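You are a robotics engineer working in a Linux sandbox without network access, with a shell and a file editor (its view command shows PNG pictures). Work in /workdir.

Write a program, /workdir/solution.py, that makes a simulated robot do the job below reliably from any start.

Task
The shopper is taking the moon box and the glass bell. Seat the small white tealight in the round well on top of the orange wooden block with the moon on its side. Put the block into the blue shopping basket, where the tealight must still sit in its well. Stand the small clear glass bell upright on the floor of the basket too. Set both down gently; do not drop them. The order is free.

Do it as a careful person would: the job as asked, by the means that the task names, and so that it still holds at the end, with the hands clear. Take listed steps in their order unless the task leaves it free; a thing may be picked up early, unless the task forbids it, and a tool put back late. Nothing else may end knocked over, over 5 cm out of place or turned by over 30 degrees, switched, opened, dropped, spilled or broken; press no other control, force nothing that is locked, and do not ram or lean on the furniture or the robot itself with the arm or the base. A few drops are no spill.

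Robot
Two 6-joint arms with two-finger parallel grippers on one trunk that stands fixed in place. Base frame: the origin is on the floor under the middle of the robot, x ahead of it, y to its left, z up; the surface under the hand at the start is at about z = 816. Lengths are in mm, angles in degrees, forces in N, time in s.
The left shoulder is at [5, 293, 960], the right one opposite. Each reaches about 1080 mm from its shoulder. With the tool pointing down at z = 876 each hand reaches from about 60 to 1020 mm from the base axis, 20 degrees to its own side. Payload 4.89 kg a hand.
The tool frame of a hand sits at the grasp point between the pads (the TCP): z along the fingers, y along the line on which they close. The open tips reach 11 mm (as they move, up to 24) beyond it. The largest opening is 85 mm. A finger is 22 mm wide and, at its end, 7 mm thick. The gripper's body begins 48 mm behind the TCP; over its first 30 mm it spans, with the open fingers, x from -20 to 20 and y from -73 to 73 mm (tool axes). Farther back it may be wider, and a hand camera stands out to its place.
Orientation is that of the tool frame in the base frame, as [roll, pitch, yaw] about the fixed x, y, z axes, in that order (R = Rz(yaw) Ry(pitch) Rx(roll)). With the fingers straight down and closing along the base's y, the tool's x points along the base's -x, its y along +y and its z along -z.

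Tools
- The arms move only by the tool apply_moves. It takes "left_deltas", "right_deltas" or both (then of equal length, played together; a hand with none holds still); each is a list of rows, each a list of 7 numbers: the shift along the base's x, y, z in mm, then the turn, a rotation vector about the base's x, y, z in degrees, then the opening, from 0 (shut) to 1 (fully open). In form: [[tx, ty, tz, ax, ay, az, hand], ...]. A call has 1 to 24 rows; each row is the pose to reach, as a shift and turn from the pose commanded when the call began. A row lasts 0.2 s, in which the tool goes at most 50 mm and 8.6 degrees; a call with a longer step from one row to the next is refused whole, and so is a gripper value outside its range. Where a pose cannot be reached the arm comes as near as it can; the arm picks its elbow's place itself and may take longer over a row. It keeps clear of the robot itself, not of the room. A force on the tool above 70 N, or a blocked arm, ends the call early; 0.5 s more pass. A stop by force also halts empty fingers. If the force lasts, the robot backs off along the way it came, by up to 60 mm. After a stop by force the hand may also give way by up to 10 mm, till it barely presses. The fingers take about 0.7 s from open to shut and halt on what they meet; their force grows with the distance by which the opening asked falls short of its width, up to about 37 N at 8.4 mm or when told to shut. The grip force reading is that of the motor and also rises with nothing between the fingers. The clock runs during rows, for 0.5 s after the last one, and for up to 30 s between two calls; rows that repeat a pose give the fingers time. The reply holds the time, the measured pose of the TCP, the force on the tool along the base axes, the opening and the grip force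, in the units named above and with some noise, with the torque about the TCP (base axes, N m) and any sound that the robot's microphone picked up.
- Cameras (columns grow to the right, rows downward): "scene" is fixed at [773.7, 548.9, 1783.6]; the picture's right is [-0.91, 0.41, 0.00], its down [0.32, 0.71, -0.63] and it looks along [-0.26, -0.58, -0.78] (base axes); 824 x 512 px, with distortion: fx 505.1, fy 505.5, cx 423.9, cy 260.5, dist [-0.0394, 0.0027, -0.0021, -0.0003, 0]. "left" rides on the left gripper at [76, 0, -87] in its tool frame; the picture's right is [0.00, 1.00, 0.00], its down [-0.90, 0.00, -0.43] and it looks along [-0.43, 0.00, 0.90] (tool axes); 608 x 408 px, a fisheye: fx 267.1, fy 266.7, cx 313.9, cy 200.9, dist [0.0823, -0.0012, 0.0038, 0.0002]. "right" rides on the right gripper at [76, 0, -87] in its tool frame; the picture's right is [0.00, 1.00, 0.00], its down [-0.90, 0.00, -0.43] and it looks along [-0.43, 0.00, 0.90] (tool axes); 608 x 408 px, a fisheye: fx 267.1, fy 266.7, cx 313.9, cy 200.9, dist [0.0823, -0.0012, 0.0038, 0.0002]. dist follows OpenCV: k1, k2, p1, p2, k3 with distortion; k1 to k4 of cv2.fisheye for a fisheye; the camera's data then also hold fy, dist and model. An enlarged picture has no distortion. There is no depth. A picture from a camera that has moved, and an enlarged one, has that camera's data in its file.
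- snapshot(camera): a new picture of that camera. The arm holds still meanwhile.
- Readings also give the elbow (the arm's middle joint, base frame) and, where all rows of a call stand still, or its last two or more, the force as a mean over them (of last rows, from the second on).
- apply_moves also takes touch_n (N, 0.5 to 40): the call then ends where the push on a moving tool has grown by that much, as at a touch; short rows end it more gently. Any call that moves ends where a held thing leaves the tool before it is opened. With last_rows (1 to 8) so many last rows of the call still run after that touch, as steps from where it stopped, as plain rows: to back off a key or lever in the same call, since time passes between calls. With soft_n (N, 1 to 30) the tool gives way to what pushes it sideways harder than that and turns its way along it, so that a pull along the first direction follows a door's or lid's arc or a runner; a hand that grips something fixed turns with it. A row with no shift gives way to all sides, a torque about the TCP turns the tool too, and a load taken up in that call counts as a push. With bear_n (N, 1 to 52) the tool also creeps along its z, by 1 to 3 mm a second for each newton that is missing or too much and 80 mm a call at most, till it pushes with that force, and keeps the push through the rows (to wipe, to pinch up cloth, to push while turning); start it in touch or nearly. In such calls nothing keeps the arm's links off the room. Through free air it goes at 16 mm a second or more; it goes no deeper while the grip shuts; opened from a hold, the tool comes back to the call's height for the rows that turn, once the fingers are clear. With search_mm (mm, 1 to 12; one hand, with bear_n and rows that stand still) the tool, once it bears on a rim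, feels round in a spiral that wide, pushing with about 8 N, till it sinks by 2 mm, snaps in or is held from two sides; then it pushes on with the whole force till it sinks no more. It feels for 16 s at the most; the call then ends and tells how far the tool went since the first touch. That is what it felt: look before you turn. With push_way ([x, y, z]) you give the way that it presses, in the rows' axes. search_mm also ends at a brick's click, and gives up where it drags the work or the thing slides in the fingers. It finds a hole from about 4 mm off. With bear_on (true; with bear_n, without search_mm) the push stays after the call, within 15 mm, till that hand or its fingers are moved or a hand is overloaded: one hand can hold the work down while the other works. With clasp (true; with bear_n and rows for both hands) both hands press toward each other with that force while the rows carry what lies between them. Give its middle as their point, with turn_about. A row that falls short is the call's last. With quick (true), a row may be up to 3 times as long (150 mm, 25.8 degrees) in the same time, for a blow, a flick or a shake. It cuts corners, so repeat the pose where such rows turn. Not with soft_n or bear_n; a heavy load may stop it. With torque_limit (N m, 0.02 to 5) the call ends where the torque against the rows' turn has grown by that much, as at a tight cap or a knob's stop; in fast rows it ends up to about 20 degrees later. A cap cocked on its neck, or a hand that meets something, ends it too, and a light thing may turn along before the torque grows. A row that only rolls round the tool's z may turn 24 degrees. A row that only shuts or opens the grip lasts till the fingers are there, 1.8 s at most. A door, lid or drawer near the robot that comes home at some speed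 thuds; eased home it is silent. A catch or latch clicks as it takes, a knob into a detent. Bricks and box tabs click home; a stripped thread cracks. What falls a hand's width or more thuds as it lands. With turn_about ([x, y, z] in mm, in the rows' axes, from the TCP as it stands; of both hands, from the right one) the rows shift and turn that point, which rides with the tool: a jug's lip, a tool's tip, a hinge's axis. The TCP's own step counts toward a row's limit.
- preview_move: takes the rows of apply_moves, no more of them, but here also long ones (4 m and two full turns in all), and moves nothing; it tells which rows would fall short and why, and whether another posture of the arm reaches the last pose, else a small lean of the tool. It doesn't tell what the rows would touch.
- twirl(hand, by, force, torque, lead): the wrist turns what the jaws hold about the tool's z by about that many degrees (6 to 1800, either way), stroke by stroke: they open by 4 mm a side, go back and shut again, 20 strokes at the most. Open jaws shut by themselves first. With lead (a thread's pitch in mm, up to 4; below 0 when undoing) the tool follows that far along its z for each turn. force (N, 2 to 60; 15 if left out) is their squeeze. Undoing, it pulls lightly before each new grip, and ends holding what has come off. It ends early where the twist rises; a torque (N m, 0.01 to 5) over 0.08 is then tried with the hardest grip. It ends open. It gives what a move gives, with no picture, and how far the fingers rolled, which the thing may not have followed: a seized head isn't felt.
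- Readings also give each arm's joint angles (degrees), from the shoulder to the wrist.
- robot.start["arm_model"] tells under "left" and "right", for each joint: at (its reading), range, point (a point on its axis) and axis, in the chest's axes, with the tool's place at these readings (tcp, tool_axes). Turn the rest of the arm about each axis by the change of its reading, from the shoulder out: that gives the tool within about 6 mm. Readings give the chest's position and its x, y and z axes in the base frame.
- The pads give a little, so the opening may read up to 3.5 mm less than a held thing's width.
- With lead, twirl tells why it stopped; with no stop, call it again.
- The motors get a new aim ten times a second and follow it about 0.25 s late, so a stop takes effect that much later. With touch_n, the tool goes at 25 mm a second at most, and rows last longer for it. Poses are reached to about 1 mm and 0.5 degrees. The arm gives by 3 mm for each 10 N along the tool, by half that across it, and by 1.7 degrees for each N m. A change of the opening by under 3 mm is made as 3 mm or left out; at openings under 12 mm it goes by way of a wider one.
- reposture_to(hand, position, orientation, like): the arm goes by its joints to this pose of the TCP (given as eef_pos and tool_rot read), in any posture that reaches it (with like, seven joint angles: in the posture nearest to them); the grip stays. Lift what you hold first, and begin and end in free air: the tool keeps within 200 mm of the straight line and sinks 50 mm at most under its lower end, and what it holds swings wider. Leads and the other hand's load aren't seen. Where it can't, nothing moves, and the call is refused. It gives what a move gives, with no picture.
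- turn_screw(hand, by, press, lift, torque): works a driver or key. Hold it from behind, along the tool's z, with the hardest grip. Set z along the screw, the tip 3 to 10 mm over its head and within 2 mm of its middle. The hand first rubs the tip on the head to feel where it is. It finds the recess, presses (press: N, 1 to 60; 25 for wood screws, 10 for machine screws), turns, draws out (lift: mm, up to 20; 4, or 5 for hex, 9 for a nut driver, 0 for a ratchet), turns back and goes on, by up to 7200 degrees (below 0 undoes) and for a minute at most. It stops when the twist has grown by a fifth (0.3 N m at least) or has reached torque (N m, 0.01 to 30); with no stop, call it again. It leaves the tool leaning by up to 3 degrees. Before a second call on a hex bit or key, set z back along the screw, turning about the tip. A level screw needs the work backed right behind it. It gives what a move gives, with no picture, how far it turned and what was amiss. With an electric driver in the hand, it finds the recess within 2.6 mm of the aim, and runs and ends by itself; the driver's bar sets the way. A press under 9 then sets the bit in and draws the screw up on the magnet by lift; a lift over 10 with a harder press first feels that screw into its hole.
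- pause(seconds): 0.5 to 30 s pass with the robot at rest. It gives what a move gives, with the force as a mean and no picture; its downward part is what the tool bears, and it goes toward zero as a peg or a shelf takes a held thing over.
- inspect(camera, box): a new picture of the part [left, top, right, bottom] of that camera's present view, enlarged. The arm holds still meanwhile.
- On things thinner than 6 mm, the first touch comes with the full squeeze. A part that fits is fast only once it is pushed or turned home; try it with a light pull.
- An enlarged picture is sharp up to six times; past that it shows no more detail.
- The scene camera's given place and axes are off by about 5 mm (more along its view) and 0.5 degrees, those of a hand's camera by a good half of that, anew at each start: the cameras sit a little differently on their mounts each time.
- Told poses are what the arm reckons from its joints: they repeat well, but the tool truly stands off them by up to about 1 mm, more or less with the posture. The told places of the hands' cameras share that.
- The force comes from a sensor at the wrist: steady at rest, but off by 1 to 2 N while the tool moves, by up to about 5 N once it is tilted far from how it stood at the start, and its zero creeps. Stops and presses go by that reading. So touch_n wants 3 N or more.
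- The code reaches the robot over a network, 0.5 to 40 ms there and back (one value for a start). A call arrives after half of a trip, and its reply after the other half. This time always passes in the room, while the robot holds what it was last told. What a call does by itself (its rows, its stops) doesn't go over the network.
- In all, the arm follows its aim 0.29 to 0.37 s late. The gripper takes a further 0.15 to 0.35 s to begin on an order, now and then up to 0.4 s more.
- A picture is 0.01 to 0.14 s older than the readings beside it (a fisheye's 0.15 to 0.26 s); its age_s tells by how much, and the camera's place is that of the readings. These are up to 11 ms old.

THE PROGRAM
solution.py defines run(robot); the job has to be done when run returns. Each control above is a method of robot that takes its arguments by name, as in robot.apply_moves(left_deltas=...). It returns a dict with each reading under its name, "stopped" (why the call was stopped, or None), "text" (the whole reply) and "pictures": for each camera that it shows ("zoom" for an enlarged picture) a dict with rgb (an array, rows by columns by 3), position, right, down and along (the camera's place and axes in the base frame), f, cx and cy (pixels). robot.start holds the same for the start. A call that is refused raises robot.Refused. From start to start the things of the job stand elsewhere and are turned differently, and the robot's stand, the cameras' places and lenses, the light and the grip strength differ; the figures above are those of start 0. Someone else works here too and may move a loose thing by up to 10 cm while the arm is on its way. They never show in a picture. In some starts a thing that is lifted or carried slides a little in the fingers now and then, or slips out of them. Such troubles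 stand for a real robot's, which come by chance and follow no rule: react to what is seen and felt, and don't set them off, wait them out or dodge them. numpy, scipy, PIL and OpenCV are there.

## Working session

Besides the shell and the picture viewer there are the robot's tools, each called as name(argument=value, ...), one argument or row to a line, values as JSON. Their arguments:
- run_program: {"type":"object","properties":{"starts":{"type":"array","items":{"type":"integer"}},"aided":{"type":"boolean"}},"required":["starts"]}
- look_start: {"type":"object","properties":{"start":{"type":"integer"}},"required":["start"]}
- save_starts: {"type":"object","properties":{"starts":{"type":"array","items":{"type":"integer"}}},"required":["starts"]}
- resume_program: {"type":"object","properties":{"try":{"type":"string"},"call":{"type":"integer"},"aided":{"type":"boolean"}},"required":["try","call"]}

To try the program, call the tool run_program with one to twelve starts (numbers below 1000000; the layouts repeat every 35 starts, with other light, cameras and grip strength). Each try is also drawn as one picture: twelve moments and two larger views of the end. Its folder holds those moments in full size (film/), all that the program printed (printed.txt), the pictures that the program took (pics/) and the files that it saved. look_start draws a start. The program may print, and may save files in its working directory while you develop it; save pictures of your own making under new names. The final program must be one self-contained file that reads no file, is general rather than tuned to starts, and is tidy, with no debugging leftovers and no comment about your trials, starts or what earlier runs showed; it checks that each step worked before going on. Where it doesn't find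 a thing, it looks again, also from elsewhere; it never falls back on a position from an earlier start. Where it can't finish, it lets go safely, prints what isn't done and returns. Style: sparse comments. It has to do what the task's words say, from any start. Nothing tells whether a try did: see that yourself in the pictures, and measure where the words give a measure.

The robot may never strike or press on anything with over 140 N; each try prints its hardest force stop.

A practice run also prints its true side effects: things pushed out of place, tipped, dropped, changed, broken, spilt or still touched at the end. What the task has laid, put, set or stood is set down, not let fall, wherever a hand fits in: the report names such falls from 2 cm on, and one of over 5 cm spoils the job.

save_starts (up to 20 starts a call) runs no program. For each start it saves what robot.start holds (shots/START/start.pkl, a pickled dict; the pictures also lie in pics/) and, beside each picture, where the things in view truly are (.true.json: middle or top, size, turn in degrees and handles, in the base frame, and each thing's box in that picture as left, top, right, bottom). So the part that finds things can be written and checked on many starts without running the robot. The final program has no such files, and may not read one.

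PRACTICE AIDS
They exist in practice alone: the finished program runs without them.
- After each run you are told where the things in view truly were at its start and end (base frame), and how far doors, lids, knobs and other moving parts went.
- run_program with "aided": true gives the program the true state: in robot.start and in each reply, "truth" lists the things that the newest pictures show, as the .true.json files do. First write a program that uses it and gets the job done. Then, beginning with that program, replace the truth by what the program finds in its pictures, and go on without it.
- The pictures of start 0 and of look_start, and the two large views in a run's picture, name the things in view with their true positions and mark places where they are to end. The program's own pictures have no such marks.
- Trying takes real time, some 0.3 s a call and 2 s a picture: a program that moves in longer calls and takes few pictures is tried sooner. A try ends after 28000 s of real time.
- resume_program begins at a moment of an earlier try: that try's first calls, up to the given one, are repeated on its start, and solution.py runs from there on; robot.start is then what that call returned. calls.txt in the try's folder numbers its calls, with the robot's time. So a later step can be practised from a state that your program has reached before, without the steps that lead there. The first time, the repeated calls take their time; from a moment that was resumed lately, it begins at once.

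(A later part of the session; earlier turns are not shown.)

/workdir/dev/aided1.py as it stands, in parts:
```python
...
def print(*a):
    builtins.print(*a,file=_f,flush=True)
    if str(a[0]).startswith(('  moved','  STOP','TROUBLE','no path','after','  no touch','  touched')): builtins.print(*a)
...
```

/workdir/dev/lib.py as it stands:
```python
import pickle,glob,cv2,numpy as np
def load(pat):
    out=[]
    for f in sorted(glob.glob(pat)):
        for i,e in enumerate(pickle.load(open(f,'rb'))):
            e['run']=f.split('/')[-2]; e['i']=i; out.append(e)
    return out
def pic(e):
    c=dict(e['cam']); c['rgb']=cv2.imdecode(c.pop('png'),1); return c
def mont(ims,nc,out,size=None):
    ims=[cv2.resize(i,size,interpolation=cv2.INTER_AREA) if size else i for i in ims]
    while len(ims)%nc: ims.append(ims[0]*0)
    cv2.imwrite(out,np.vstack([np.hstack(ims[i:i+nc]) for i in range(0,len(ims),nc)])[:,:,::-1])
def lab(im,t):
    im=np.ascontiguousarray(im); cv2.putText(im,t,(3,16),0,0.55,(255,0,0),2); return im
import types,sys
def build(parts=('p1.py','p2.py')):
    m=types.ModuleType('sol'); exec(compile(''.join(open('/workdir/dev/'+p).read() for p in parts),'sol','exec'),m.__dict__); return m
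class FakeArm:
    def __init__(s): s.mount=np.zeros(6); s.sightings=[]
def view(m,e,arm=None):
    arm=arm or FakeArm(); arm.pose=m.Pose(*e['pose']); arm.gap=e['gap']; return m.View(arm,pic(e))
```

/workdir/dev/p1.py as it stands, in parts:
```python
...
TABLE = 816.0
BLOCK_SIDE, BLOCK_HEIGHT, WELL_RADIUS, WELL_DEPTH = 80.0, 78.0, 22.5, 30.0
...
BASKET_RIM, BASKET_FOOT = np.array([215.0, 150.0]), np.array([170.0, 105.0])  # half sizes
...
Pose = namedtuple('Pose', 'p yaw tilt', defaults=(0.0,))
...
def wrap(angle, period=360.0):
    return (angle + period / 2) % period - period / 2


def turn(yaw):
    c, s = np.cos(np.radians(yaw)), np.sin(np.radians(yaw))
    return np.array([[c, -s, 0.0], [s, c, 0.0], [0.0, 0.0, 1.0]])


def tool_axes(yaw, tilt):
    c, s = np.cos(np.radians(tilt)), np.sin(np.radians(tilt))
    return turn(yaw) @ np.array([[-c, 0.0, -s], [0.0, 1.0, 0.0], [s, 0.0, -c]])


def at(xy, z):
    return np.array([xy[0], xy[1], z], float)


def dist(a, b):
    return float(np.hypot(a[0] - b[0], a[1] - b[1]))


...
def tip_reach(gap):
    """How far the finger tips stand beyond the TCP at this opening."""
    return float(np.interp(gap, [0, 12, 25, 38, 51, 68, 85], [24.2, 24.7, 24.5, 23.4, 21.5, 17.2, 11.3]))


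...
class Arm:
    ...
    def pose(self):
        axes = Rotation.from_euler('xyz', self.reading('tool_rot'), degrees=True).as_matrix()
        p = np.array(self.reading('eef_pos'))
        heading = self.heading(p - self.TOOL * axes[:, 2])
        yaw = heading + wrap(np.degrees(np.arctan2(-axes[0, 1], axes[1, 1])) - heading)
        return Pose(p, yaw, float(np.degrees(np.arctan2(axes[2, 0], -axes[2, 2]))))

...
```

View /workdir/dev/a.jpg

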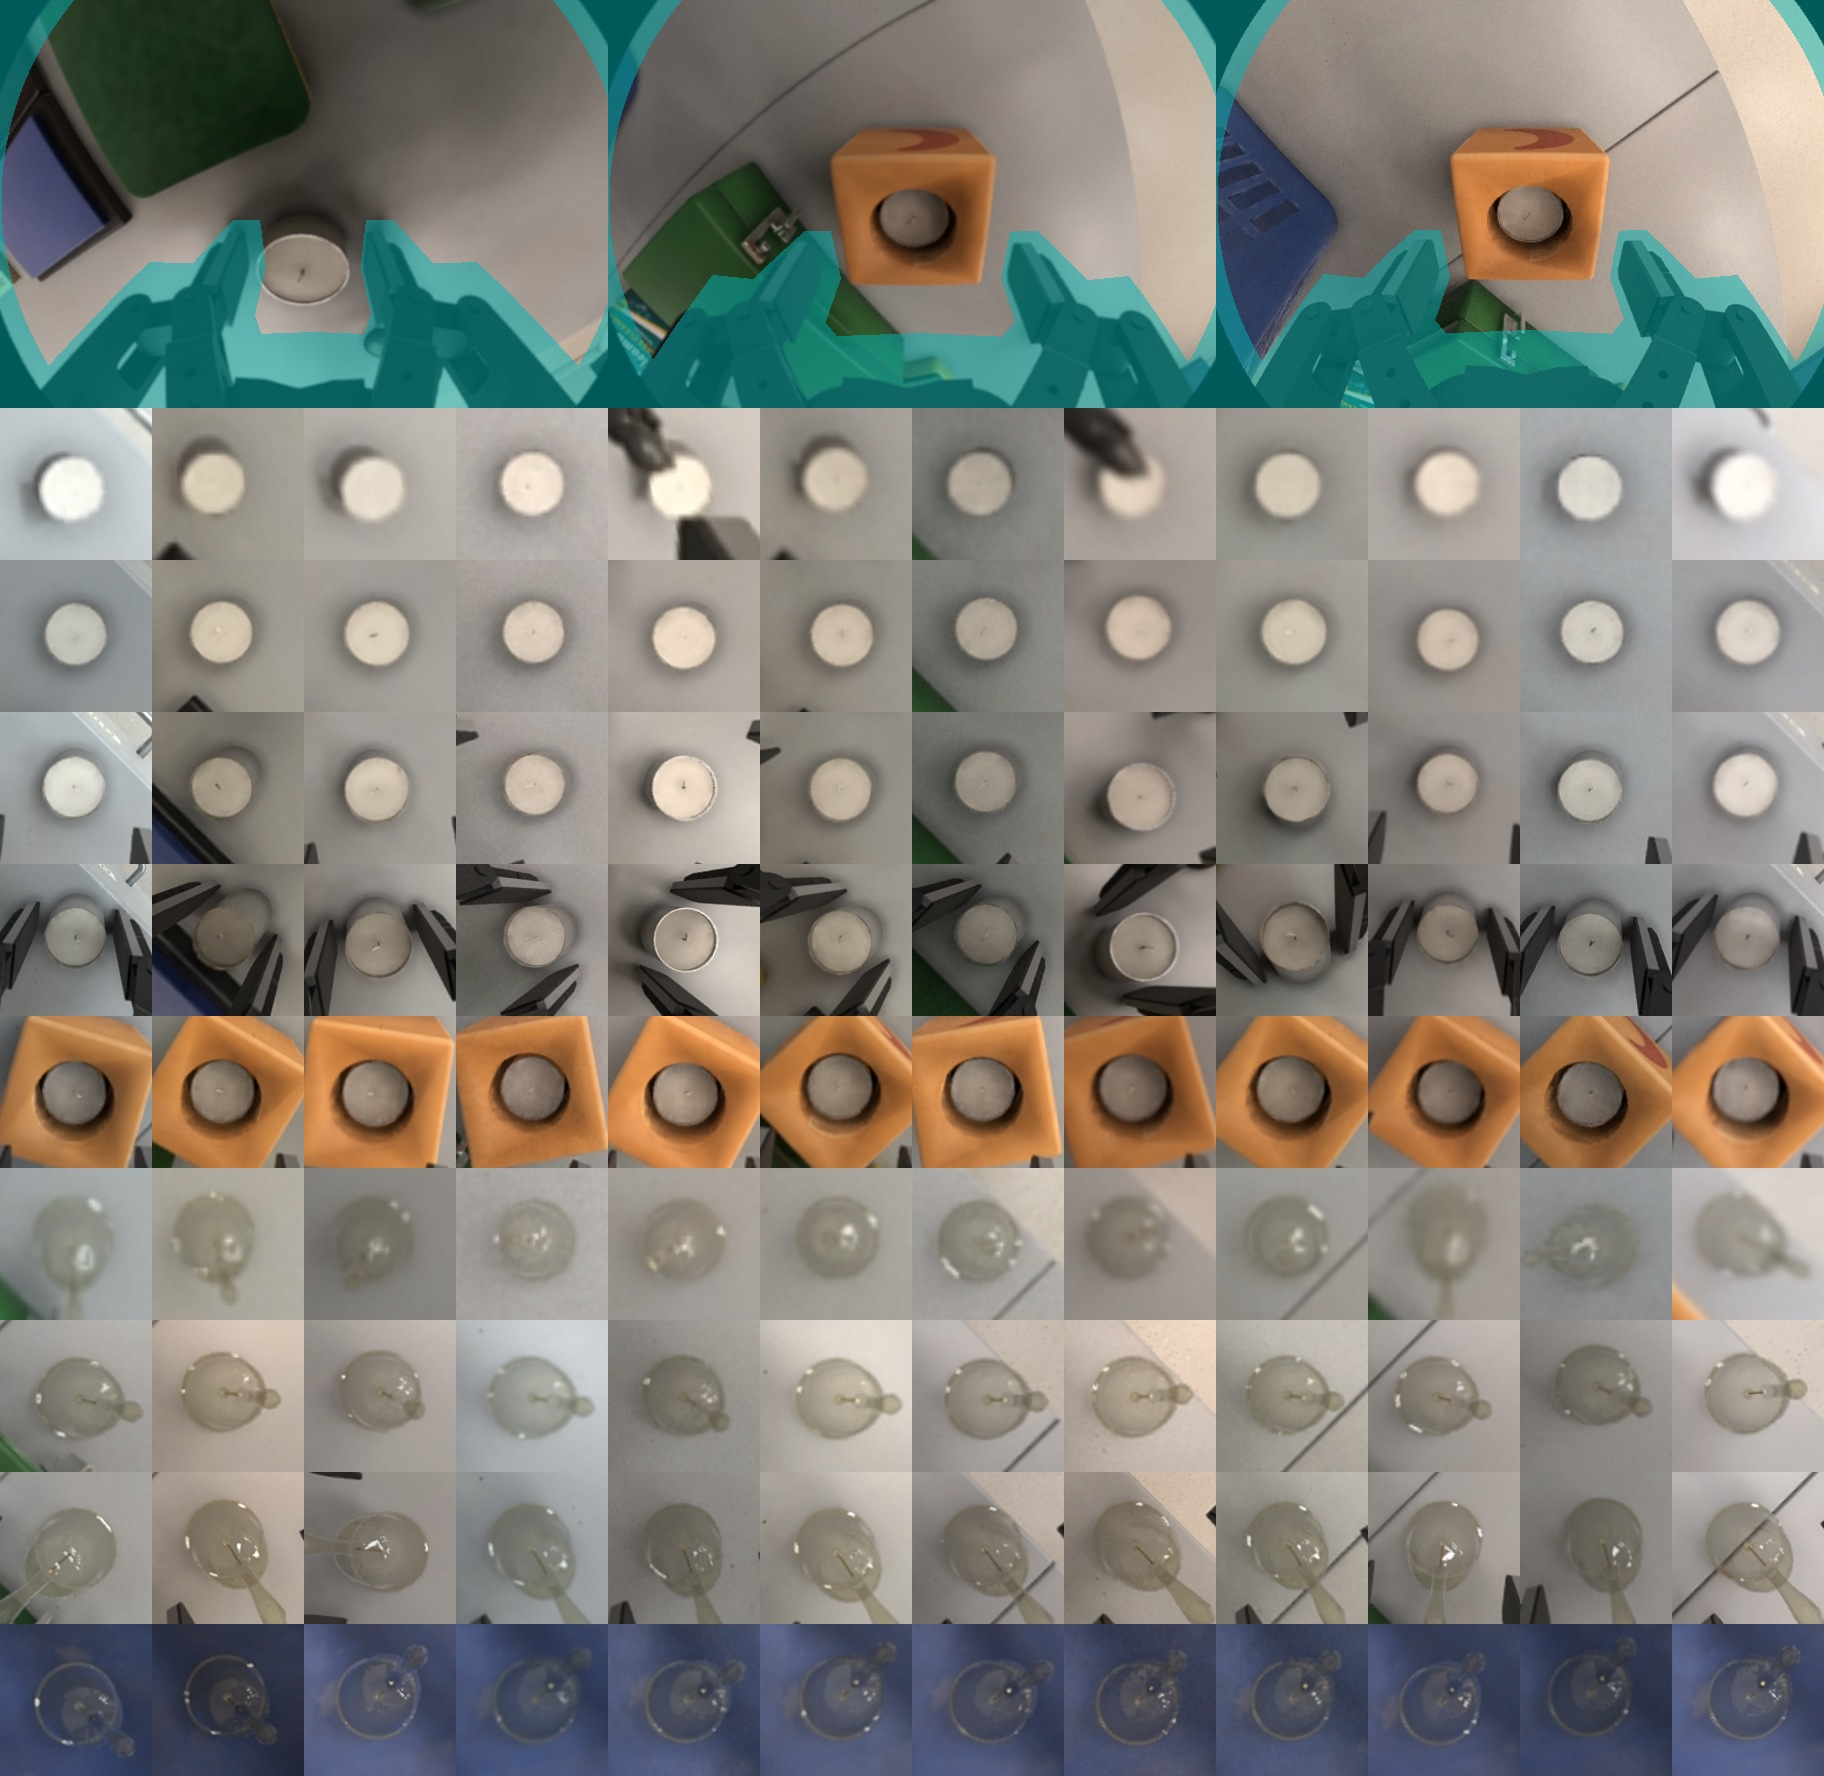

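```bash
cd /workdir/dev; cat > p2.py <<'E'


class View:
    """One picture, of a hand's fisheye camera or (with no arm) of the scene camera."""

    def __init__(self, picture, arm=None):
        self.mount = arm.mount if arm else np.zeros(6)
        self.rgb = picture['rgb'].astype(np.float32)
        self.position = np.array(picture['position'], float)
        self.axes = np.array([picture[k] for k in ('right', 'down', 'along')], float)
        self.focal = np.array([picture['f'], picture.get('fy', picture['f'])])
        self.middle = np.array([picture['cx'], picture['cy']])
        self.fisheye = picture.get('model') == 'fisheye'
        self.lens = np.array(picture.get('dist', np.zeros(5)), float)
        self.open = np.ones(self.rgb.shape[:2], np.uint8)
        if self.fisheye:
            cv2.circle(self.open, tuple(int(c) for c in self.middle), int(1.17 * self.focal[0]) + 150, 0, 300)
        if arm:
            self.hide_hand(arm.pose, arm.gap)

    def project(self, points, mount=None):
        mount = self.mount if mount is None else mount
        skew = Rotation.from_rotvec(mount[3:], degrees=True).as_matrix()
        q = ((points - self.position) @ self.axes.T - mount[:3]) @ skew
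        side = np.maximum(np.hypot(q[..., 0], q[..., 1]), 1e-9)
        angle = np.minimum(np.arctan2(side, q[..., 2]), 1.5 if self.fisheye else 1.0)
        if self.fisheye:
            radius = angle * np.polyval([*self.lens[3::-1], 1.0], angle ** 2)
        else:
            radius = np.tan(angle) * np.polyval([*self.lens[1::-1], 1.0], np.tan(angle) ** 2)
        return q[..., :2] * (radius / side)[..., None] * self.focal + self.middle

    def hide(self, corners):
        t = np.linspace(0, 1, 5)[:, None, None, None]
        edges = (corners[:, None] * t + corners[None] * (1 - t)).reshape(-1, 3)
        cv2.fillConvexPoly(self.open, cv2.convexHull(self.project(edges).astype(np.int32)), 0)

    def hide_hand(self, pose, gap):
        y, z = gap / 2, tip_reach(gap)
        parts = [[(13, y - 2, z + 1), (13, y + 10, z + 1), (13, y - 2, z - 40), (13, y + 18, z - 36)],
                 [(20, y - 2, z - 44), (15, y + 32, z - 40), (20, 14, -68), (20, 68, -75)],
                 [(18, 0, -54), (18, 30, -56), (36, 0, -84), (32, 32, -84)]]
        for part in parts:
            for side in (-1, 1):
                corners = np.array([(s * x, side * y, z) for x, y, z in part for s in (-1, 1)], float)
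                self.hide(corners @ tool_axes(pose.yaw, pose.tilt).T + pose.p)

    @staticmethod
    def sample(image, pixels):
        pixels = pixels.astype(np.float32)
        return cv2.remap(image, pixels[..., 0], pixels[..., 1], cv2.INTER_LINEAR, borderMode=cv2.BORDER_REPLICATE)

    def shows(self, pixels):
        pixels = pixels.astype(np.float32)
        return cv2.remap(self.open, pixels[..., 0], pixels[..., 1], cv2.INTER_NEAREST) > 0

    def plan(self, places):
        """The colours at a grid of places, and which of them are in sight."""
        pixels = self.project(places)
        return self.sample(self.rgb, pixels), self.shows(pixels)


def grid(centre, z, half, cell):
    steps = np.arange(-half, half + cell / 2, cell)
    x, y = np.meshgrid(centre[0] + steps, centre[1] + steps, indexing='ij')
    return np.dstack([x, y, np.full_like(x, z)])


def blur(image, sigma):
    return cv2.GaussianBlur(image, (0, 0), sigma)


def brightness(rgb):
    return np.log(rgb.mean(-1) + 10)


def yellowness(rgb):
    return np.log((rgb[..., 1] + 10) / (rgb[..., 2] + 10))


def redness(rgb):
    return np.log((rgb[..., 0] + 10) / (rgb[..., 1] + 10))


def orangeness(rgb):
    return (rgb[..., 0] - rgb[..., 2]) / 100


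def saturation(rgb):
    return np.log((rgb.max(-1) + 10) / (rgb.min(-1) + 10))


def is_orange(rgb):
    return (redness(rgb) > 0.2) & (redness(rgb) < 0.75) & (yellowness(rgb) > 0.35)


def is_blue(rgb):
    return (yellowness(rgb) < -0.18) & (redness(rgb) < 0.0)


def rounded(layers, count=6):
    """Points of a body given as layers (half length, half width, corner radius, height)."""
    points = []
    for a, b, radius, z in layers:
        for k, (sx, sy) in enumerate(((1, 1), (-1, 1), (-1, -1), (1, -1))):
            angles = (k + np.linspace(0, 1, count)) * np.pi / 2
            points += [(sx * (a - radius) + radius * np.cos(t), sy * (b - radius) + radius * np.sin(t), z)
                       for t in angles]
    return np.array(points)


def lathe(profile):
    return rounded([(radius, radius, radius, z) for radius, z in profile], 13)


# A thing's outline is where its channel falls by at least `step` from inside to outside.
Shape = namedtuple('Shape', 'points channel step')
BLOCK = Shape(rounded([(37, 37, 1, 0), (39.1, 39.1, 2.1, 0.9), (40, 40, 3, 3), (40, 40, 3, 75),
                       (39.1, 39.1, 2.1, 77.1), (37, 37, 1, 78)]), orangeness, 0.15)
LIGHT = Shape(lathe([(18.2, 15.5)]), brightness, 0.06)
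BELL = Shape(lathe([(24, 1), (24, 2), (19, 22), (16, 29), (11, 33)]), yellowness, 0.02)
BASKET = Shape(rounded([(*BASKET_FOOT, 25, 0), (*BASKET_RIM, 45, 215), (*BASKET_RIM, 45, 230)]), None, 0)

Edges = namedtuple('Edges', 'view points pixels normals share')


def placed(points, place):
    """Points of a thing that stands at place = (x, y, yaw, z)."""
    return points @ turn(place[2]).T + (place[0], place[1], place[3])


def outline(view, shape, place, count=120):
    """The shape's silhouette: its points in the thing's frame, their pixels and outward normals."""
    rays = placed(shape.points, place) - view.position
    flat = rays[:, :2] / np.maximum(-rays[:, 2:], 5)
    hull = cv2.convexHull(flat.astype(np.float32), returnPoints=False).ravel()
    hull = np.r_[hull, hull[0]]
    way = np.r_[0, np.cumsum(np.linalg.norm(np.diff(flat[hull], axis=0), axis=1))]
    stops = np.linspace(0, way[-1], count, endpoint=False)
    points = np.column_stack([np.interp(stops, way, c) for c in shape.points[hull].T])
    pixels = view.project(placed(points, place))
    normals = (np.roll(pixels, -1, 0) - np.roll(pixels, 1, 0))[:, ::-1] * (1, -1)
    normals /= np.linalg.norm(normals, axis=1, keepdims=True) + 1e-9
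    return points, pixels, normals * np.sign(np.sum(normals * (pixels - pixels.mean(0))))


def trace(view, image, shape, place, reach):
    """Find the edge across the expected silhouette, up to reach pixels to either side."""
    points, pixels, normals = outline(view, shape, place)
    offsets = np.arange(-reach - 3, reach + 3.1, 0.25)
    lines = pixels[:, None] + normals[:, None] * offsets[:, None]
    profile = view.sample(image, lines)
    fall = -ndimage.gaussian_filter1d(profile, 4, axis=1, order=1)[:, 12:-12]
    best = fall.argmax(1)
    rows = np.arange(len(best))
    visible = view.shows(lines).all(1)
    good = visible & (profile[rows, best] - profile[rows, best + 24] > shape.step)
    good &= (best > 0) & (best < fall.shape[1] - 1)
    return Edges(view, points[good], lines[rows, best + 12][good], normals[good], visible.mean())


def misfit(edges, place, mount=None):
    return np.sum((edges.view.project(placed(edges.points, place), mount) - edges.pixels) * edges.normals, axis=1)


Fit = namedtuple('Fit', 'place edges support')


def fit(view, shape, place, slack=8.0):
    """Refine a place that is known to slack mm; support is the share of the silhouette that is found."""
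    place = np.array(place, float)
    image = blur(shape.channel(view.rgb), 1.2 if shape is BELL else 0.6)
    scale = view.focal[0] / np.linalg.norm(at(place, place[3]) - view.position)
    for reach in (slack * scale + 2, slack * scale / 2 + 2, 4, 3):
        edges = trace(view, image, shape, place, round(reach))
        if len(edges.points) < 15:
            return Fit(place, edges, 0.0)

        def errors(v):
            moved = place + (v[0], v[1], v[2] if shape is BLOCK else 0, 0)
            return np.r_[misfit(edges, moved), v * 0.05]

        v = least_squares(errors, np.zeros(3), loss='cauchy', f_scale=max(1.0, reach / 5), max_nfev=15).x
        place[:3] += v
    return Fit(place, edges, float(np.sum(np.abs(misfit(edges, place)) < max(1.2, 1.2 * scale))) / 120)


def calibrate(sightings):
    """The camera's error on its mount, from the block as seen from several sides at each of its places."""
    def errors(v):
        parts = [v[:3] / 3.0, v[3:6] / 0.3]
        for i, group in enumerate(sightings):
            place = np.r_[v[6 + 3 * i:9 + 3 * i], group[0].place[3]]
            parts += [misfit(seen.edges, place, v[:6]) * 0.7 for seen in group]
        return np.concatenate(parts)

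    guess = np.concatenate([sightings[0][0].edges.view.mount] + [group[-1].place[:3] for group in sightings])
    return least_squares(errors, guess, loss='soft_l1', f_scale=0.5, max_nfev=30).x[:6]


def block_candidates(view, floor=TABLE):
    """Places of the block that the orange patches of a picture suggest, best first."""
    places = grid(view.position, floor + BLOCK_HEIGHT * 0.7, 600, 4.0)
    rgb, shown = view.plan(places)
    count, labels, stats, _ = cv2.connectedComponentsWithStats(
        cv2.morphologyEx((is_orange(rgb) & shown).astype(np.uint8), cv2.MORPH_CLOSE, np.ones((5, 5))))
    fits = []
    for label in sorted(range(1, count), key=lambda k: -stats[k, cv2.CC_STAT_AREA])[:3]:
        if stats[label, cv2.CC_STAT_AREA] * 16 > 0.3 * BLOCK_SIDE ** 2:
            x, y = places[labels == label].mean(0)[:2]
            fits += [fit(view, BLOCK, (x, y, yaw, floor), 18) for yaw in (0, 30, 60)]
    return sorted(fits, key=lambda f: -f.support)


def disc_candidates(view, shape, centre, half, floor=TABLE):
    """Scores and places of round patches that stand out all round as the tealight or the bell does."""
    cell = 2.0
    z, inner, outer = (15, 13, 23) if shape is LIGHT else (10, 14, 33)
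    places = grid(centre, floor + z, half + 36, cell)
    rgb, shown = view.plan(places)
    rgb = blur(rgb, 1.0 if shape is LIGHT else 2.0)
    level = np.where(shown, shape.channel(rgb), np.nan)

    def ring(image, radius):
        angles = np.arange(16) * np.pi / 8
        shifts = np.rint(np.c_[np.cos(angles), np.sin(angles)] * radius / cell).astype(int)
        return np.array([np.roll(image, tuple(-shift), (0, 1)) for shift in shifts])

    rise = np.sort(np.nan_to_num(ring(level, inner) - ring(level, outer), nan=-1.0), axis=0)
    score = rise[4:9].mean(0)
    score[np.sort(ring(saturation(rgb), inner), axis=0)[10] > 0.42] = 0
    if shape is LIGHT:
        inside = np.sort(np.nan_to_num(np.r_[ring(level, inner), ring(level, 6)]), axis=0)
        score -= inside[28] - inside[9]
    else:
        light = brightness(rgb)
        darker = np.median(ring(light, outer) - ring(light, inner), axis=0)
        score[(darker < -0.06) | (darker > 0.4)] = 0
    score[:18] = score[-18:] = score[:, :18] = score[:, -18:] = 0
    peaks = np.argwhere((score == ndimage.maximum_filter(score, 17)) & (score > shape.step * 0.8))
    found = [(float(score[i, j]), np.array([*places[i, j, :2], 0.0, floor])) for i, j in peaks]
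    return sorted(found, key=lambda c: -c[0])


def fit_basket(views, guess=None):
    """The basket's (x, y, yaw) from its blue silhouette, and the share of that silhouette which agrees."""
    maps, middles = [], []
    for view in views:
        rgb = blur(view.rgb, 1.0)
        blue = is_blue(rgb) & (view.open > 0)
        rim = (rgb.max(-1) < 70) & (cv2.dilate(blue.astype(np.uint8), np.ones((15, 15))) > 0)
        patch = cv2.morphologyEx((blue | rim).astype(np.uint8), cv2.MORPH_CLOSE, np.ones((7, 7)))
        count, labels = cv2.connectedComponents(patch)
        places = grid((650, -100), TABLE + 120, 600, 10.0)
        hits = view.sample(labels.astype(np.float32), np.rint(view.project(places))).astype(int)
        hits[~view.shows(view.project(places))] = 0
        sizes = np.bincount(hits.ravel(), minlength=count)[1:]
        if count < 2 or sizes.max() < 150:
            continue
        body = ndimage.binary_fill_holes(labels == sizes.argmax() + 1)
        middles.append(places[hits == sizes.argmax() + 1].mean(0)[:2])
        signed = ndimage.distance_transform_edt(~body) - ndimage.distance_transform_edt(body)
        maps.append((view, signed.astype(np.float32)))
    if not maps:
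        return None, 0.0

    def solve(start):
        place = np.r_[start, TABLE]
        for scale in (12.0, 5.0, 2.0):
            traced = []
            for view, signed in maps:
                points, pixels, _ = outline(view, BASKET, place)
                traced.append((view, signed, points[view.shows(pixels[None])[0]]))

            def errors(v):
                return np.concatenate([ndimage.map_coordinates(
                    signed, view.project(placed(points, np.r_[v, TABLE])).T[::-1], order=1, mode='nearest')
                    for view, signed, points in traced] + [(v - start) * 0.01])

            result = least_squares(errors, place[:3], loss='cauchy', f_scale=scale, max_nfev=15)
            place[:3] = result.x
        return place[:3], float(np.mean(np.abs(result.fun) < 4))

    starts = [np.r_[np.median(middles, axis=0), yaw] for yaw in (0, 45, 90, 135)] if guess is None else [guess]
    return max((solve(start) for start in starts), key=lambda found: found[1])
E
sed -i 's/return m.View(arm,pic(e))/return m.View(pic(e),arm)/' lib.py
cat > t_block.py <<'E'
from lib import *
import time
m=build()
L=load('../runs/00[67]*/log.pkl')
M={}
for run in sorted(set(e['run'] for e in L)):
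  for h in ('left','right'):
    arm=FakeArm(); es=[e for e in L if e['run']==run and e['arm']==h]
    g=[];o=[]
    for e in es:
        if e['tag'] in('moon box','survey'):
            v=view(m,e,arm); c=m.block_candidates(v)
            if not c: o.append('none'); continue
            o.append('%.2f'%c[0].support)
            if c[0].support>.5:
                f=c[0]
                if g and m.dist(g[-1][-1].place,f.place)<12: g[-1].append(m.fit(v,m.BLOCK,g[-1][-1].place))
                else: g.append([f])
    t=time.time(); arm.mount[:]=m.calibrate(g); t=time.time()-t; M[run,h]=arm.mount.copy()
    for e in es:
        if e['tag'] in('moon box','moon box near','moon box around','seated'):
            T=e['truth']['moon box']; f=m.fit(view(m,e,arm),m.BLOCK,[T['centre'][0]+3,T['centre'][1]-2,T['yaw']+3,816])
            o.append('| %.1f %.1f %.1f %.2f'%(*(f.place[:2]-T['centre'][:2]),f.place[2]-T['yaw'],f.support))
    print(run[9:],h[0],arm.mount.round(1).tolist(),' '.join(o[:5] if h=='left' else o[:3]),' '.join(o[-3:]))
pickle.dump(M,open('mounts.pkl','wb'))
E
python3 t_block.py
```

```text
0 l [-3.3, -0.3, -1.0, -0.0, 0.1, 0.7] 0.77 0.68 0.98 0.97 0.98 | -0.8 -0.6 -0.6 1.00 | -0.6 0.1 -0.8 0.87 | -1.0 -0.8 -0.7 1.00
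0 r [-0.3, 0.5, -3.3, -0.5, -0.0, -0.0] 0.46 0.64 0.62 | 0.3 -0.5 -0.7 1.00 | 0.2 -0.5 -0.8 1.00 | -0.5 -0.6 -0.6 1.00
1 l [0.0, 0.8, -10.0, -0.0, -0.0, 0.5] 0.85 0.92 0.47 0.46 0.50 | -1.9 -1.0 -0.2 1.00 | 1.0 -0.0 0.1 0.92 | -2.0 -1.3 -0.8 0.82
1 r [2.3, -0.3, -1.2, -0.2, 0.0, -0.0] 0.97 1.00 0.98 | -1.4 1.4 -0.2 1.00 | -1.7 1.4 -0.2 1.00 | -1.6 1.3 -0.0 1.00
13 l [3.6, 0.2, -4.5, -0.0, -0.2, 0.0] 0.95 0.98 0.53 0.50 0.43 | 0.8 1.4 -0.5 1.00 | -0.9 0.9 -0.5 1.00 | 0.3 2.0 -0.3 0.80
13 r [1.0, -2.6, 0.6, 0.4, -0.1, -0.6] 0.84 0.82 0.98 | -0.3 0.1 0.0 0.98 | 0.0 0.8 0.1 1.00 | 0.3 0.8 -0.0 0.71
14 l [-0.4, 0.5, -3.4, 0.1, 0.7, 0.6] 0.87 0.71 0.54 0.62 0.70 | 0.1 -1.5 -0.4 0.85 | -0.0 -2.1 -0.4 0.97 | 0.5 -2.3 -0.2 0.47
14 r [-1.3, 1.2, -3.3, -0.1, -0.1, -0.0] 0.58 0.60 0.61 | -0.5 -0.5 -0.2 1.00 | -1.0 -0.9 0.0 1.00 | -0.4 -0.9 -0.4 0.41
19 l [0.7, 0.3, 2.6, 0.2, 0.5, 0.2] 1.00 0.76 1.00 0.86 0.74 | 0.2 0.2 -0.8 0.81 | 0.4 -0.5 -0.8 1.00 | 0.4 -0.4 -0.6 0.67
19 r [-2.4, -0.2, -1.5, -0.3, 0.1, 0.1] 0.98 0.97 0.97 | -0.2 1.3 -0.1 0.99 | 0.1 1.0 0.0 1.00 | 0.1 0.8 0.0 0.46
2 l [1.1, 1.0, -4.8, -0.1, -0.1, 0.2] 0.96 0.96 0.48 0.55 0.51 | -0.9 0.8 -0.0 1.00 | -0.8 0.8 0.1 1.00 | -1.2 0.7 0.1 0.87
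2 r [1.4, -2.2, 3.0, -0.4, -0.1, -0.0] 0.88 0.60 0.58 | -0.3 1.2 0.5 1.00 | -0.2 1.1 0.3 1.00 | -0.2 1.4 0.0 0.60
22 l [-2.2, 0.4, -1.3, 0.1, 0.4, -0.6] 0.96 0.21 1.00 0.99 0.93 | 0.8 -0.3 0.5 0.83 | 0.8 -0.7 0.7 1.00 | 1.5 -0.4 0.3 0.50
22 r [0.2, -0.5, -2.3, 0.1, 0.0, 0.0] 0.96 0.99 0.93 | 0.4 0.4 -0.3 1.00 | 0.8 0.6 -0.2 1.00 | 0.9 -0.1 -0.3 0.52
3 l [-3.8, 3.5, 0.2, 0.1, 0.4, 0.9] 0.97 0.73 0.99 0.99 0.72 | -0.2 0.5 -0.3 0.87 | -0.0 -0.6 -0.3 1.00 | -0.2 -0.6 -0.3 0.49
3 r [1.2, -4.7, -0.6, -0.5, 0.1, 0.0] 1.00 1.00 1.00 | 0.2 0.6 -0.4 1.00 | 0.5 0.6 -0.2 1.00 | 0.6 0.4 -0.3 0.71
4 l [2.3, 0.5, -3.6, -0.0, 0.3, 0.3] 0.98 0.87 0.62 0.82 0.83 | -0.4 1.0 0.1 1.00 | -0.4 1.2 0.1 1.00 | -0.4 0.8 0.3 0.85
4 r [4.9, -0.3, -0.3, -0.1, -0.6, -0.1] 1.00 1.00 0.98 | -0.9 1.4 0.0 1.00 | -0.4 1.6 0.0 1.00 | -0.1 1.6 -0.6 0.50
5 l [3.5, 3.4, 5.1, 0.4, 0.2, 0.6] 1.00 0.72 0.56 0.54 0.61 | -0.1 0.7 -0.2 0.87 | 0.1 0.4 -0.3 1.00 | 0.6 0.6 -0.2 0.68
5 r [3.6, 1.7, 0.9, -0.1, -0.9, -0.1] 1.00 1.00 0.97 | -0.2 1.2 -0.0 0.97 | -0.5 0.5 -0.1 0.99 | -0.2 1.3 -1.2 0.44
6 l [3.1, -1.0, 2.8, -0.3, 0.0, 0.2] 1.00 1.00 0.57 0.43 0.49 | -0.1 2.6 -0.2 0.97 | -1.3 0.5 -0.2 1.00 | -0.5 2.7 0.2 0.82Traceback (most recent call last):
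  File "/workdir/dev/t_block.py", line 19, in <module>
    t=time.time(); arm.mount[:]=m.calibrate(g); t=time.time()-t; M[run,h]=arm.mount.copy()
                                ~~~~~~~~~~~^^^
  File "sol", line 387, in calibrate
IndexError: list index out of range
```

```bash
cd /workdir/dev; python3 - <<'E'
s=open('p2.py').read()
old=s[s.index("    for reach in (slack * scale + 2"):s.index("def calibrate(")]
new='''    free = np.array([1.0, 1.0, shape is BLOCK, 0.0])
    for reach in (slack * scale + 2, slack * scale / 2 + 3, 3 * scale + 2):
        edges = trace(view, image, shape, place, round(reach))
        if len(edges.points) < 15:
            return Fit(place, edges, 0.0)

        def errors(v):  # v[3] lets the outline be a little wider or narrower all round
            return np.r_[misfit(edges, place + v * free) + v[3] * scale, v[:3] * 0.05, v[3] * 1.5]

        result = least_squares(errors, np.zeros(4), loss='cauchy', f_scale=max(1.0, reach / 5), max_nfev=15)
        place += result.x * free
    agree = np.abs(result.fun[:-4]) < max(1.2, 1.2 * scale)
    edges = edges._replace(points=edges.points[agree], pixels=edges.pixels[agree], normals=edges.normals[agree])
    return Fit(place, edges, agree.sum() / 120 if abs(result.x[3]) < 3.5 else 0.0)


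'''
s=s.replace(old,new); open('p2.py','w').write(s)
E
cat > t_block.py <<'E'
from lib import *
import time
m=build()
L=load('../runs/00[67]*/log.pkl')
M={}; res=[]
for run in sorted(set(e['run'] for e in L)):
  for h in ('left','right'):
    arm=FakeArm(); es=[e for e in L if e['run']==run and e['arm']==h]
    g=[];o=[]
    for e in es:
        if e['tag'] in('moon box','survey','moon box near'):
            v=view(m,e,arm); c=m.block_candidates(v)
            if not c: o.append('none'); continue
            o.append('%.2f'%c[0].support)
            if c[0].support>.5:
                f=c[0]
                if g and m.dist(g[-1][-1].place,f.place)<12: g[-1].append(m.fit(v,m.BLOCK,g[-1][-1].place))
                else: g.append([f])
    t=time.time(); arm.mount[:]=m.calibrate(g); t=time.time()-t; M[run,h]=arm.mount.copy()
    o=o[:3]; E=[]
    for e in es:
        if e['tag'] in('moon box','moon box near','moon box around','seated'):
            T=e['truth']['moon box']; f=m.fit(view(m,e,arm),m.BLOCK,[T['centre'][0]+3,T['centre'][1]-2,T['yaw']+3,816])
            E.append([*(f.place[:2]-T['centre'][:2]),f.place[2]-T['yaw'],f.support])
            if e['tag']=='moon box': res.append(np.c_[f.edges.points,m.misfit(f.edges,f.place)])
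    E=np.array(E)
    print(run[9:],h[0],arm.mount.round(1).tolist(),' '.join(o),'mean',E.mean(0).round(1)[:3],'sd',E.std(0).round(1)[:3],'sup',E[:,3].min().round(2))
pickle.dump(M,open('mounts.pkl','wb'))
r=np.vstack(res)
for name,sel in [('top',r[:,2]>74),('bottom',r[:,2]<4),('vert',(r[:,2]>6)&(r[:,2]<70))]:
    a=np.degrees(np.arctan2(r[sel,1],r[sel,0]))
    print(name,[round(float(np.median(r[sel,3][(a>=k)&(a<k+30)])),1) if ((a>=k)&(a<k+30)).sum()>5 else None for k in range(-180,180,30)])
E
python3 t_block.py
```

```text
0 l [-2.8, -0.6, -1.4, -0.1, 0.0, 0.6] 0.80 0.68 1.00 mean [-0.8 -0.5 -0.6] sd [0.3 0.4 0.1] sup 0.85
0 r [-0.7, 2.5, -3.9, -0.1, 0.0, 0.0] 1.00 1.00 0.98 mean [ 0.4 -0.  -0.7] sd [0.4 0.3 0.1] sup 1.0
1 l [1.8, 0.8, -7.9, -0.1, -0.0, 0.5] 0.89 0.84 0.97 mean [-0.6  0.6 -0.4] sd [0.2 0.3 0.1] sup 0.8
1 r [2.5, -0.4, -1.4, -0.3, -0.0, -0.0] 1.00 1.00 0.98 mean [-1.6  1.5 -0.1] sd [0.1 0.1 0.1] sup 0.99
13 l [0.9, 0.9, -5.0, 0.1, 0.2, 0.2] 1.00 0.99 1.00 mean [ 0.2  0.3 -0.5] sd [0.2 0.2 0.1] sup 0.8
13 r [-1.1, -3.3, 0.8, 0.1, 0.5, -0.1] 1.00 0.86 0.96 mean [-0.4  0.1 -0.3] sd [0.1 0.2 0.1] sup 0.68
14 l [0.5, 0.0, -4.1, 0.0, 0.5, 0.2] 0.78 0.70 1.00 mean [ 0.3 -1.4  0. ] sd [0.3 0.2 0.1] sup 0.44
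14 r [-1.3, 2.0, -3.4, 0.1, -0.0, -0.0] 1.00 1.00 1.00 mean [-0.3 -0.5 -0.1] sd [0.5 0.3 0.1] sup 0.44
19 l [0.9, 0.1, 2.6, 0.1, 0.5, 0.1] 1.00 0.74 1.00 mean [ 0.2 -0.1 -0.8] sd [0.2 0.2 0. ] sup 0.7
19 r [-2.7, 0.2, -1.0, -0.2, 0.1, 0.1] 1.00 0.87 0.97 mean [ 0.2  1.1 -0.1] sd [0.2 0.4 0.1] sup 0.45
2 l [0.9, 1.1, -4.9, -0.1, -0.1, 0.2] 1.00 1.00 0.99 mean [-0.7  0.8  0.1] sd [0.2 0.2 0. ] sup 0.84
2 r [1.6, -1.9, 2.9, -0.3, -0.1, -0.0] 1.00 1.00 1.00 mean [0.  1.3 0.4] sd [0.3 0.2 0.1] sup 0.69
22 l [-2.3, -0.1, -1.6, 0.0, 0.5, -1.4] 0.90 0.00 1.00 mean [ 1.2 -0.3  1.4] sd [0.4 0.1 0.1] sup 0.44
22 r [0.1, -0.9, -2.3, -0.0, 0.1, 0.0] 1.00 1.00 0.99 mean [ 0.7  0.4 -0.3] sd [0.2 0.1 0.1] sup 0.46
3 l [-2.4, 2.9, 0.3, -0.0, 0.1, 0.5] 0.98 0.73 1.00 mean [0.2 0.6 0. ] sd [0.4 0.4 0.1] sup 0.46
3 r [0.8, -5.0, -0.6, -0.6, 0.2, 0.1] 1.00 1.00 1.00 mean [ 0.5  0.5 -0.4] sd [0.1 0.2 0.1] sup 0.68
4 l [2.4, 0.5, -3.6, -0.0, 0.3, 0.3] 1.00 0.83 0.99 mean [-0.4  1.1  0.2] sd [0.1 0.2 0.1] sup 0.82
4 r [4.2, -0.7, -0.3, -0.2, -0.4, -0.1] 1.00 1.00 0.96 mean [-0.3  1.5  0.1] sd [0.4 0.2 0.1] sup 0.41
5 l [3.6, 3.4, 5.0, 0.4, 0.2, 0.6] 1.00 0.78 1.00 mean [ 0.3  0.6 -0.3] sd [0.3 0.2 0.1] sup 0.48
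5 r [5.0, 2.8, 0.9, 0.2, -1.3, -0.1] 1.00 1.00 0.94 mean [ 0.3  1.3 -0.2] sd [0.5 0.5 0.1] sup 0.41
6 l [1.5, 2.1, 4.8, 0.3, 0.1, 0.4] 1.00 1.00 1.00 mean [ 0.2  1.5 -0.5] sd [0.2 0.2 0.4] sup 0.79
6 r [0.5, 2.2, -7.7, 0.1, 0.1, 0.0] 0.97 0.97 0.98 mean [-1.   0.5  0.4] sd [0.5 0.4 0.1] sup 0.39
7 l [-4.0, 2.2, -7.0, -0.1, -0.1, 0.2] 0.91 1.00 0.97 mean [-0.1 -1.1 -0.4] sd [0.3 0.5 0. ] sup 0.79
7 r [-0.2, 2.6, -6.3, -0.1, 0.1, 0.0] 0.96 0.98 0.98 mean [ 1.   0.4 -0.1] sd [0.3 0.5 0.1] sup 0.42
8 l [3.6, -2.7, -1.1, -0.2, 0.1, 0.4] 1.00 1.00 1.00 mean [-0.1  1.1 -0.5] sd [0.2 0.2 0. ] sup 0.82
8 r [-5.7, 0.2, -1.0, -0.3, 0.3, 0.1] 1.00 1.00 0.99 mean [-0.4  1.2 -0.1] sd [0.7 0.3 0.1] sup 0.44
9 l [0.7, 3.5, 1.2, 0.4, 0.1, 0.6] 1.00 1.00 1.00 mean [ 0.3  0.  -0.8] sd [0.1 0.2 0.1] sup 0.82
9 r [0.2, -0.6, -1.3, -0.0, -0.2, -0.1] 1.00 1.00 1.00 mean [-0.6  0.4 -0.4] sd [0.4 0.2 0.1] sup 0.48
top [-0.0, -0.0, -0.2, -0.2, -0.0, -0.0, -0.0, -0.0, -0.0, -0.0, -0.0, -0.0]
bottom [-0.0, 0.0, -0.2, -0.0, -0.0, -0.3, -0.2, -0.2, -0.5, -0.2, -0.0, -0.0]
vert [None, 0.0, None, None, 0.0, None, None, 0.0, None, None, 0.0, None]
```

```bash
cd /workdir/dev; sed -i 's/v\[:6\]) \* 0.7 for seen/v[:6]) * 0.35 for seen/; s/f_scale=0.5, max_nfev=30/f_scale=1.0, max_nfev=30/' p2.py; python3 t_block.py | awk '{print}' | tail -32 | cut -c1-10,60-200 | grep -o 'sd.*' | tr '\n' ' ' | sed 's/sup [0-9.]*//g'; echo; cat > t_disc.py <<'E'
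from lib import *
import time,collections
m=build()
L=load('../runs/00[67]*/log.pkl'); M=pickle.load(open('mounts.pkl','rb'))
S=collections.defaultdict(list)
for e in L:
    arm=FakeArm()
    if e['tag']!='survey': arm.mount[:]=M[e['run'],e['arm']]
    for n,sh in (('tealight',m.LIGHT),('glass bell',m.BELL)):
        if e['tag']=='survey' or e['tag'] in (n,n+' near',n+' around') or (n=='glass bell' and e['tag'] in('glass bell put','final')):
            v=view(m,e,arm); T=np.array(e['truth'][n]['centre']); fl=e['truth'][n]['foot_top_z'][0]
            t=time.time()
            c=m.disc_candidates(v,sh,(680,100) if e['tag']=='survey' else T,450 if e['tag']=='survey' else 130,fl); t=time.time()-t
            good=[x for x in c if m.dist(x[1],T)<15]; bad=[x for x in c if m.dist(x[1],T)>=15]
            f=m.fit(v,sh,good[0][1] if good else [T[0]+2,T[1]-2,0,fl],8)
            fb=max([m.fit(v,sh,b[1],8).support for b in bad[:3]]+[0])
            S[n,e['tag']].append([good[0][0] if good else 0,bad[0][0] if bad else 0,m.dist(good[0][1],T) if good else 0,f.support,fb,m.dist(f.place,T),t])
np.set_printoptions(linewidth=200,suppress=True)
for k,v in S.items():
    v=np.array(v); print(k,len(v),'t %.2f'%v[:,6].mean())
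    if k[1]=='survey':
        print('  good',v[:,0].round(2).tolist()); print('  bad ',v[:,1].round(2).tolist()); print('  sup',v[:,3].round(1).tolist()); print('  supbad',v[:,4].round(1).tolist())
    else: print('  ',' '.join('%s %s'%(nm,np.percentile(v[:,i],[0,20,50,100]).round(2)) for i,nm in enumerate(['good','bad','cerr','sup','supbad','err'])))
E
python3 t_disc.py
```

```text
sd [0.3 0.4 0.1]  sd [0.3 0.3 0.1]  sd [0.2 0.3 0.1]  sd [0.1 0.1 0.1]  sd [0.2 0.2 0. ]  sd [0.2 0.1 0.1]  sd [0.3 0.2 0.1]  sd [0.5 0.3 0.1]  sd [0.2 0.2 0.1]  sd [0.2 0.4 0.1]  sd [0.2 0.2 0.1]  sd [0.3 0.2 0.1]  sd [0.4 0.2 0.1]  sd [0.2 0.1 0. ]  sd [0.4 0.4 0.1]  sd [0.2 0.2 0.1]  sd [0.1 0.2 0.1]  sd [0.5 0.3 0. ]  sd [0.3 0.2 0.1]  sd [0.5 0.4 0.1]  sd [0.2 0.2 0.5]  sd [0.5 0.4 0. ]  sd [0.3 0.5 0. ]  sd [0.3 0.5 0.1]  sd [0.2 0.1 0. ]  sd [0.6 0.3 0.1]  sd [0.1 0.2 0.1]  sd [0.4 0.2 0.1]  
('tealight', 'survey') 28 t 0.67
  good [0.32, 0.28, 0.37, 0.32, 0.27, 0.25, 0.34, 0.0, 0.26, 0.0, 0.31, 0.29, 0.0, 0.0, 0.28, 0.0, 0.35, 0.3, 0.07, 0.0, 0.35, 0.28, 0.31, 0.23, 0.32, 0.29, 0.19, 0.14]
  bad  [0.25, 0.21, 0.25, 0.1, 0.26, 0.11, 0.25, 0.19, 0.26, 0.23, 0.29, 0.11, 0.09, 0.23, 0.23, 0.2, 0.26, 0.12, 0.14, 0.11, 0.25, 0.12, 0.15, 0.18, 0.22, 0.17, 0.13, 0.14]
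  sup [1.0, 1.0, 1.0, 1.0, 1.0, 0.8, 1.0, 0.0, 1.0, 0.0, 1.0, 1.0, 0.0, 0.0, 1.0, 0.0, 1.0, 1.0, 0.7, 0.0, 1.0, 1.0, 1.0, 0.6, 1.0, 1.0, 1.0, 1.0]
  supbad [0.5, 0.5, 0.5, 0.5, 0.4, 0.4, 0.4, 0.4, 0.4, 0.6, 0.5, 0.4, 0.5, 0.5, 0.4, 0.4, 0.5, 0.5, 0.4, 0.6, 0.5, 0.6, 0.4, 0.6, 0.4, 0.4, 0.5, 0.2]
('glass bell', 'survey') 28 t 0.23
  good [0.0, 0.06, 0.0, 0.06, 0.05, 0.06, 0.06, 0.06, 0.06, 0.06, 0.0, 0.05, 0.06, 0.06, 0.0, 0.06, 0.0, 0.06, 0.0, 0.06, 0.05, 0.06, 0.05, 0.0, 0.06, 0.05, 0.05, 0.04]
  bad  [0.24, 0.25, 0.21, 0.21, 0.21, 0.12, 0.18, 0.11, 0.23, 0.23, 0.24, 0.21, 0.26, 0.25, 0.26, 0.2, 0.19, 0.25, 0.22, 0.27, 0.19, 0.22, 0.15, 0.21, 0.22, 0.13, 0.21, 0.22]
  sup [0.0, 1.0, 0.0, 1.0, 0.9, 1.0, 1.0, 0.9, 0.9, 0.9, 0.0, 0.9, 1.0, 1.0, 0.0, 1.0, 0.0, 0.9, 0.0, 1.0, 0.7, 0.9, 0.9, 1.0, 1.0, 0.9, 1.0, 1.0]
  supbad [0.5, 0.4, 0.3, 0.2, 0.4, 0.5, 0.5, 0.5, 0.4, 0.2, 0.4, 0.3, 0.4, 0.3, 0.4, 0.5, 0.4, 0.4, 0.1, 0.4, 0.1, 0.3, 0.5, 0.3, 0.4, 0.2, 0.5, 0.4]
('tealight', 'tealight') 28 t 0.03
   good [0.23 0.26 0.32 0.41] bad [0.   0.   0.   0.29] cerr [0.   2.   2.   4.47] sup [0.83 0.94 1.   1.  ] supbad [0.   0.   0.   0.41] err [0.16 0.67 0.99 3.22]
('tealight', 'tealight near') 18 t 0.03
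   good [0.   0.28 0.32 0.4 ] bad [0.   0.   0.   0.32] cerr [0. 2. 2. 4.] sup [0.17 0.86 1.   1.  ] supbad [0.   0.   0.   0.95] err [0.15 0.36 1.12 8.91]
('glass bell', 'glass bell') 28 t 0.03
   good [0.05 0.06 0.06 0.06] bad [0.   0.   0.01 0.13] cerr [0.   2.   2.83 8.25] sup [0.72 0.82 0.88 0.98] supbad [0.   0.   0.03 0.46] err [0.12 0.81 1.26 3.44]
('glass bell', 'glass bell near') 17 t 0.03
   good [0.   0.05 0.06 0.06] bad [0.   0.   0.02 0.14] cerr [0.  0.4 4.  8. ] sup [0.09 0.79 0.82 0.88] supbad [0.   0.   0.12 0.84] err [0.42 1.07 1.52 6.81]
('glass bell', 'glass bell put') 14 t 0.03
   good [0.11 0.13 0.14 0.16] bad [0.   0.04 0.06 0.22] cerr [ 4.    6.06  8.94 12.81] sup [0.4  0.7  0.76 0.88] supbad [0.   0.26 0.32 0.38] err [ 0.45  0.61  1.03 12.57]
('glass bell', 'final') 14 t 0.03
   good [0.14 0.15 0.16 0.17] bad [0.05 0.07 0.1  0.14] cerr [0.   2.   2.83 6.  ] sup [0.52 0.77 0.84 0.97] supbad [0.44 0.5  0.55 0.6 ] err [0.93 1.69 2.35 5.13]
('tealight', 'tealight around') 14 t 0.03
   good [0.   0.06 0.14 0.35] bad [0.   0.   0.   0.13] cerr [0.   2.   2.83 8.49] sup [0.   0.54 0.66 0.78] supbad [0.   0.   0.   0.29] err [0.57 0.81 1.51 2.93]
('glass bell', 'glass bell around') 12 t 0.03
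   good [0.05 0.06 0.06 0.06] bad [0.   0.   0.02 0.07] cerr [0.   2.   2.   7.21] sup [0.78 0.8  0.82 0.91] supbad [0.   0.   0.08 0.28] err [0.86 1.16 1.42 2.7 ]
```

```bash
cd /workdir/dev; cat > t_basket.py <<'E'
from lib import *
import time,json
m=build()
o=[]
for s in range(40):
    d=pickle.load(open(f'../shots/{s}/start.pkl','rb'))
    K=[t for t in json.load(open(f'../shots/{s}/pics/000_right.true.json'))['things'] if t['name']=='shopping basket'][0]
    vs=[]
    for h in ('left','right'):
        a=FakeArm(); a.pose=m.Pose(np.array(d[h+'_eef_pos']),0.,0.); a.gap=85; vs.append(m.View(d['pictures'][h],a))
    vs.append(m.View(d['pictures']['scene']))
    r=[]
    for sel in (vs,vs[2:],vs[:2]):
        t=time.time(); k,q=m.fit_basket(sel); t=time.time()-t
        r+=[m.dist(k,K['centre']),abs(m.wrap(k[2]-K['yaw'],180)),q] if k is not None else [-1,-1,0]
    o.append(r)
np.set_printoptions(linewidth=200,suppress=True)
print(np.percentile(o,[0,10,50,90,100],axis=0).round(2),t)
print([(i,np.round(r,2).tolist()) for i,r in enumerate(o) if max(r[0],r[3],r[6])>20])
E
python3 t_basket.py
```

```text
[[ 1.04  0.03  0.51  1.87  0.03  0.49  0.88  0.04  0.67]
 [ 2.4   0.13  0.64  3.63  0.14  0.74  2.11  0.08  0.75]
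 [ 4.88  0.64  0.81 11.22  0.54  0.93  5.43  0.42  0.89]
 [10.04  2.26  0.93 24.13  1.71  0.99  8.02  1.47  0.95]
 [25.8   5.06  0.97 57.87 18.77  1.   12.49  3.36  0.99]] 0.3095371723175049
[(4, [2.32, 0.38, 0.64, 23.88, 0.08, 0.79, 6.54, 0.34, 0.94]), (7, [25.8, 1.78, 0.67, 31.45, 1.69, 0.98, 5.37, 1.18, 0.83]), (11, [2.71, 0.74, 0.63, 21.18, 3.89, 0.68, 0.9, 0.27, 0.85]), (23, [6.04, 0.57, 0.65, 26.35, 0.53, 0.89, 1.76, 0.08, 0.67]), (27, [9.86, 1.83, 0.82, 22.75, 1.64, 0.99, 3.92, 0.64, 0.99]), (31, [6.29, 2.55, 0.64, 57.87, 18.77, 0.49, 3.09, 1.52, 0.92]), (34, [1.21, 1.56, 0.76, 22.97, 1.42, 0.94, 5.47, 0.29, 0.89]), (37, [9.96, 5.06, 0.51, 26.64, 0.16, 0.74, 4.18, 0.2, 0.8])]
```

```bash
cd /workdir/dev; cat > t_b2.py <<'E'
from lib import *
import json
m=build()
ims=[]
for s,cam in [(7,'scene'),(27,'scene'),(3,'scene'),(7,'right'),(23,'left'),(37,'right')]:
    d=pickle.load(open(f'../shots/{s}/start.pkl','rb'))
    K=[t for t in json.load(open(f'../shots/{s}/pics/000_right.true.json'))['things'] if t['name']=='shopping basket'][0]
    v=m.View(d['pictures'][cam]); pts,px,_=m.outline(v,m.BASKET,[*K['centre'][:2],K['yaw'],816])
    c=px.mean(0); h=np.ptp(px,axis=0).max()/2+15; sc=480/(2*h)
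    A=np.array([[sc,0,-sc*(c[0]-h)],[0,sc,-sc*(c[1]-h)]])
    im=cv2.warpAffine(v.rgb.astype(np.uint8),A,(480,480),flags=cv2.INTER_CUBIC)
    for p in px: cv2.circle(im,tuple(np.int32(A@[*p,1])),1,(255,0,0),-1)
    ims.append(im[30:450])
mont(ims,3,'a.jpg')
E
python3 t_b2.py
```

```text
(no output)
```

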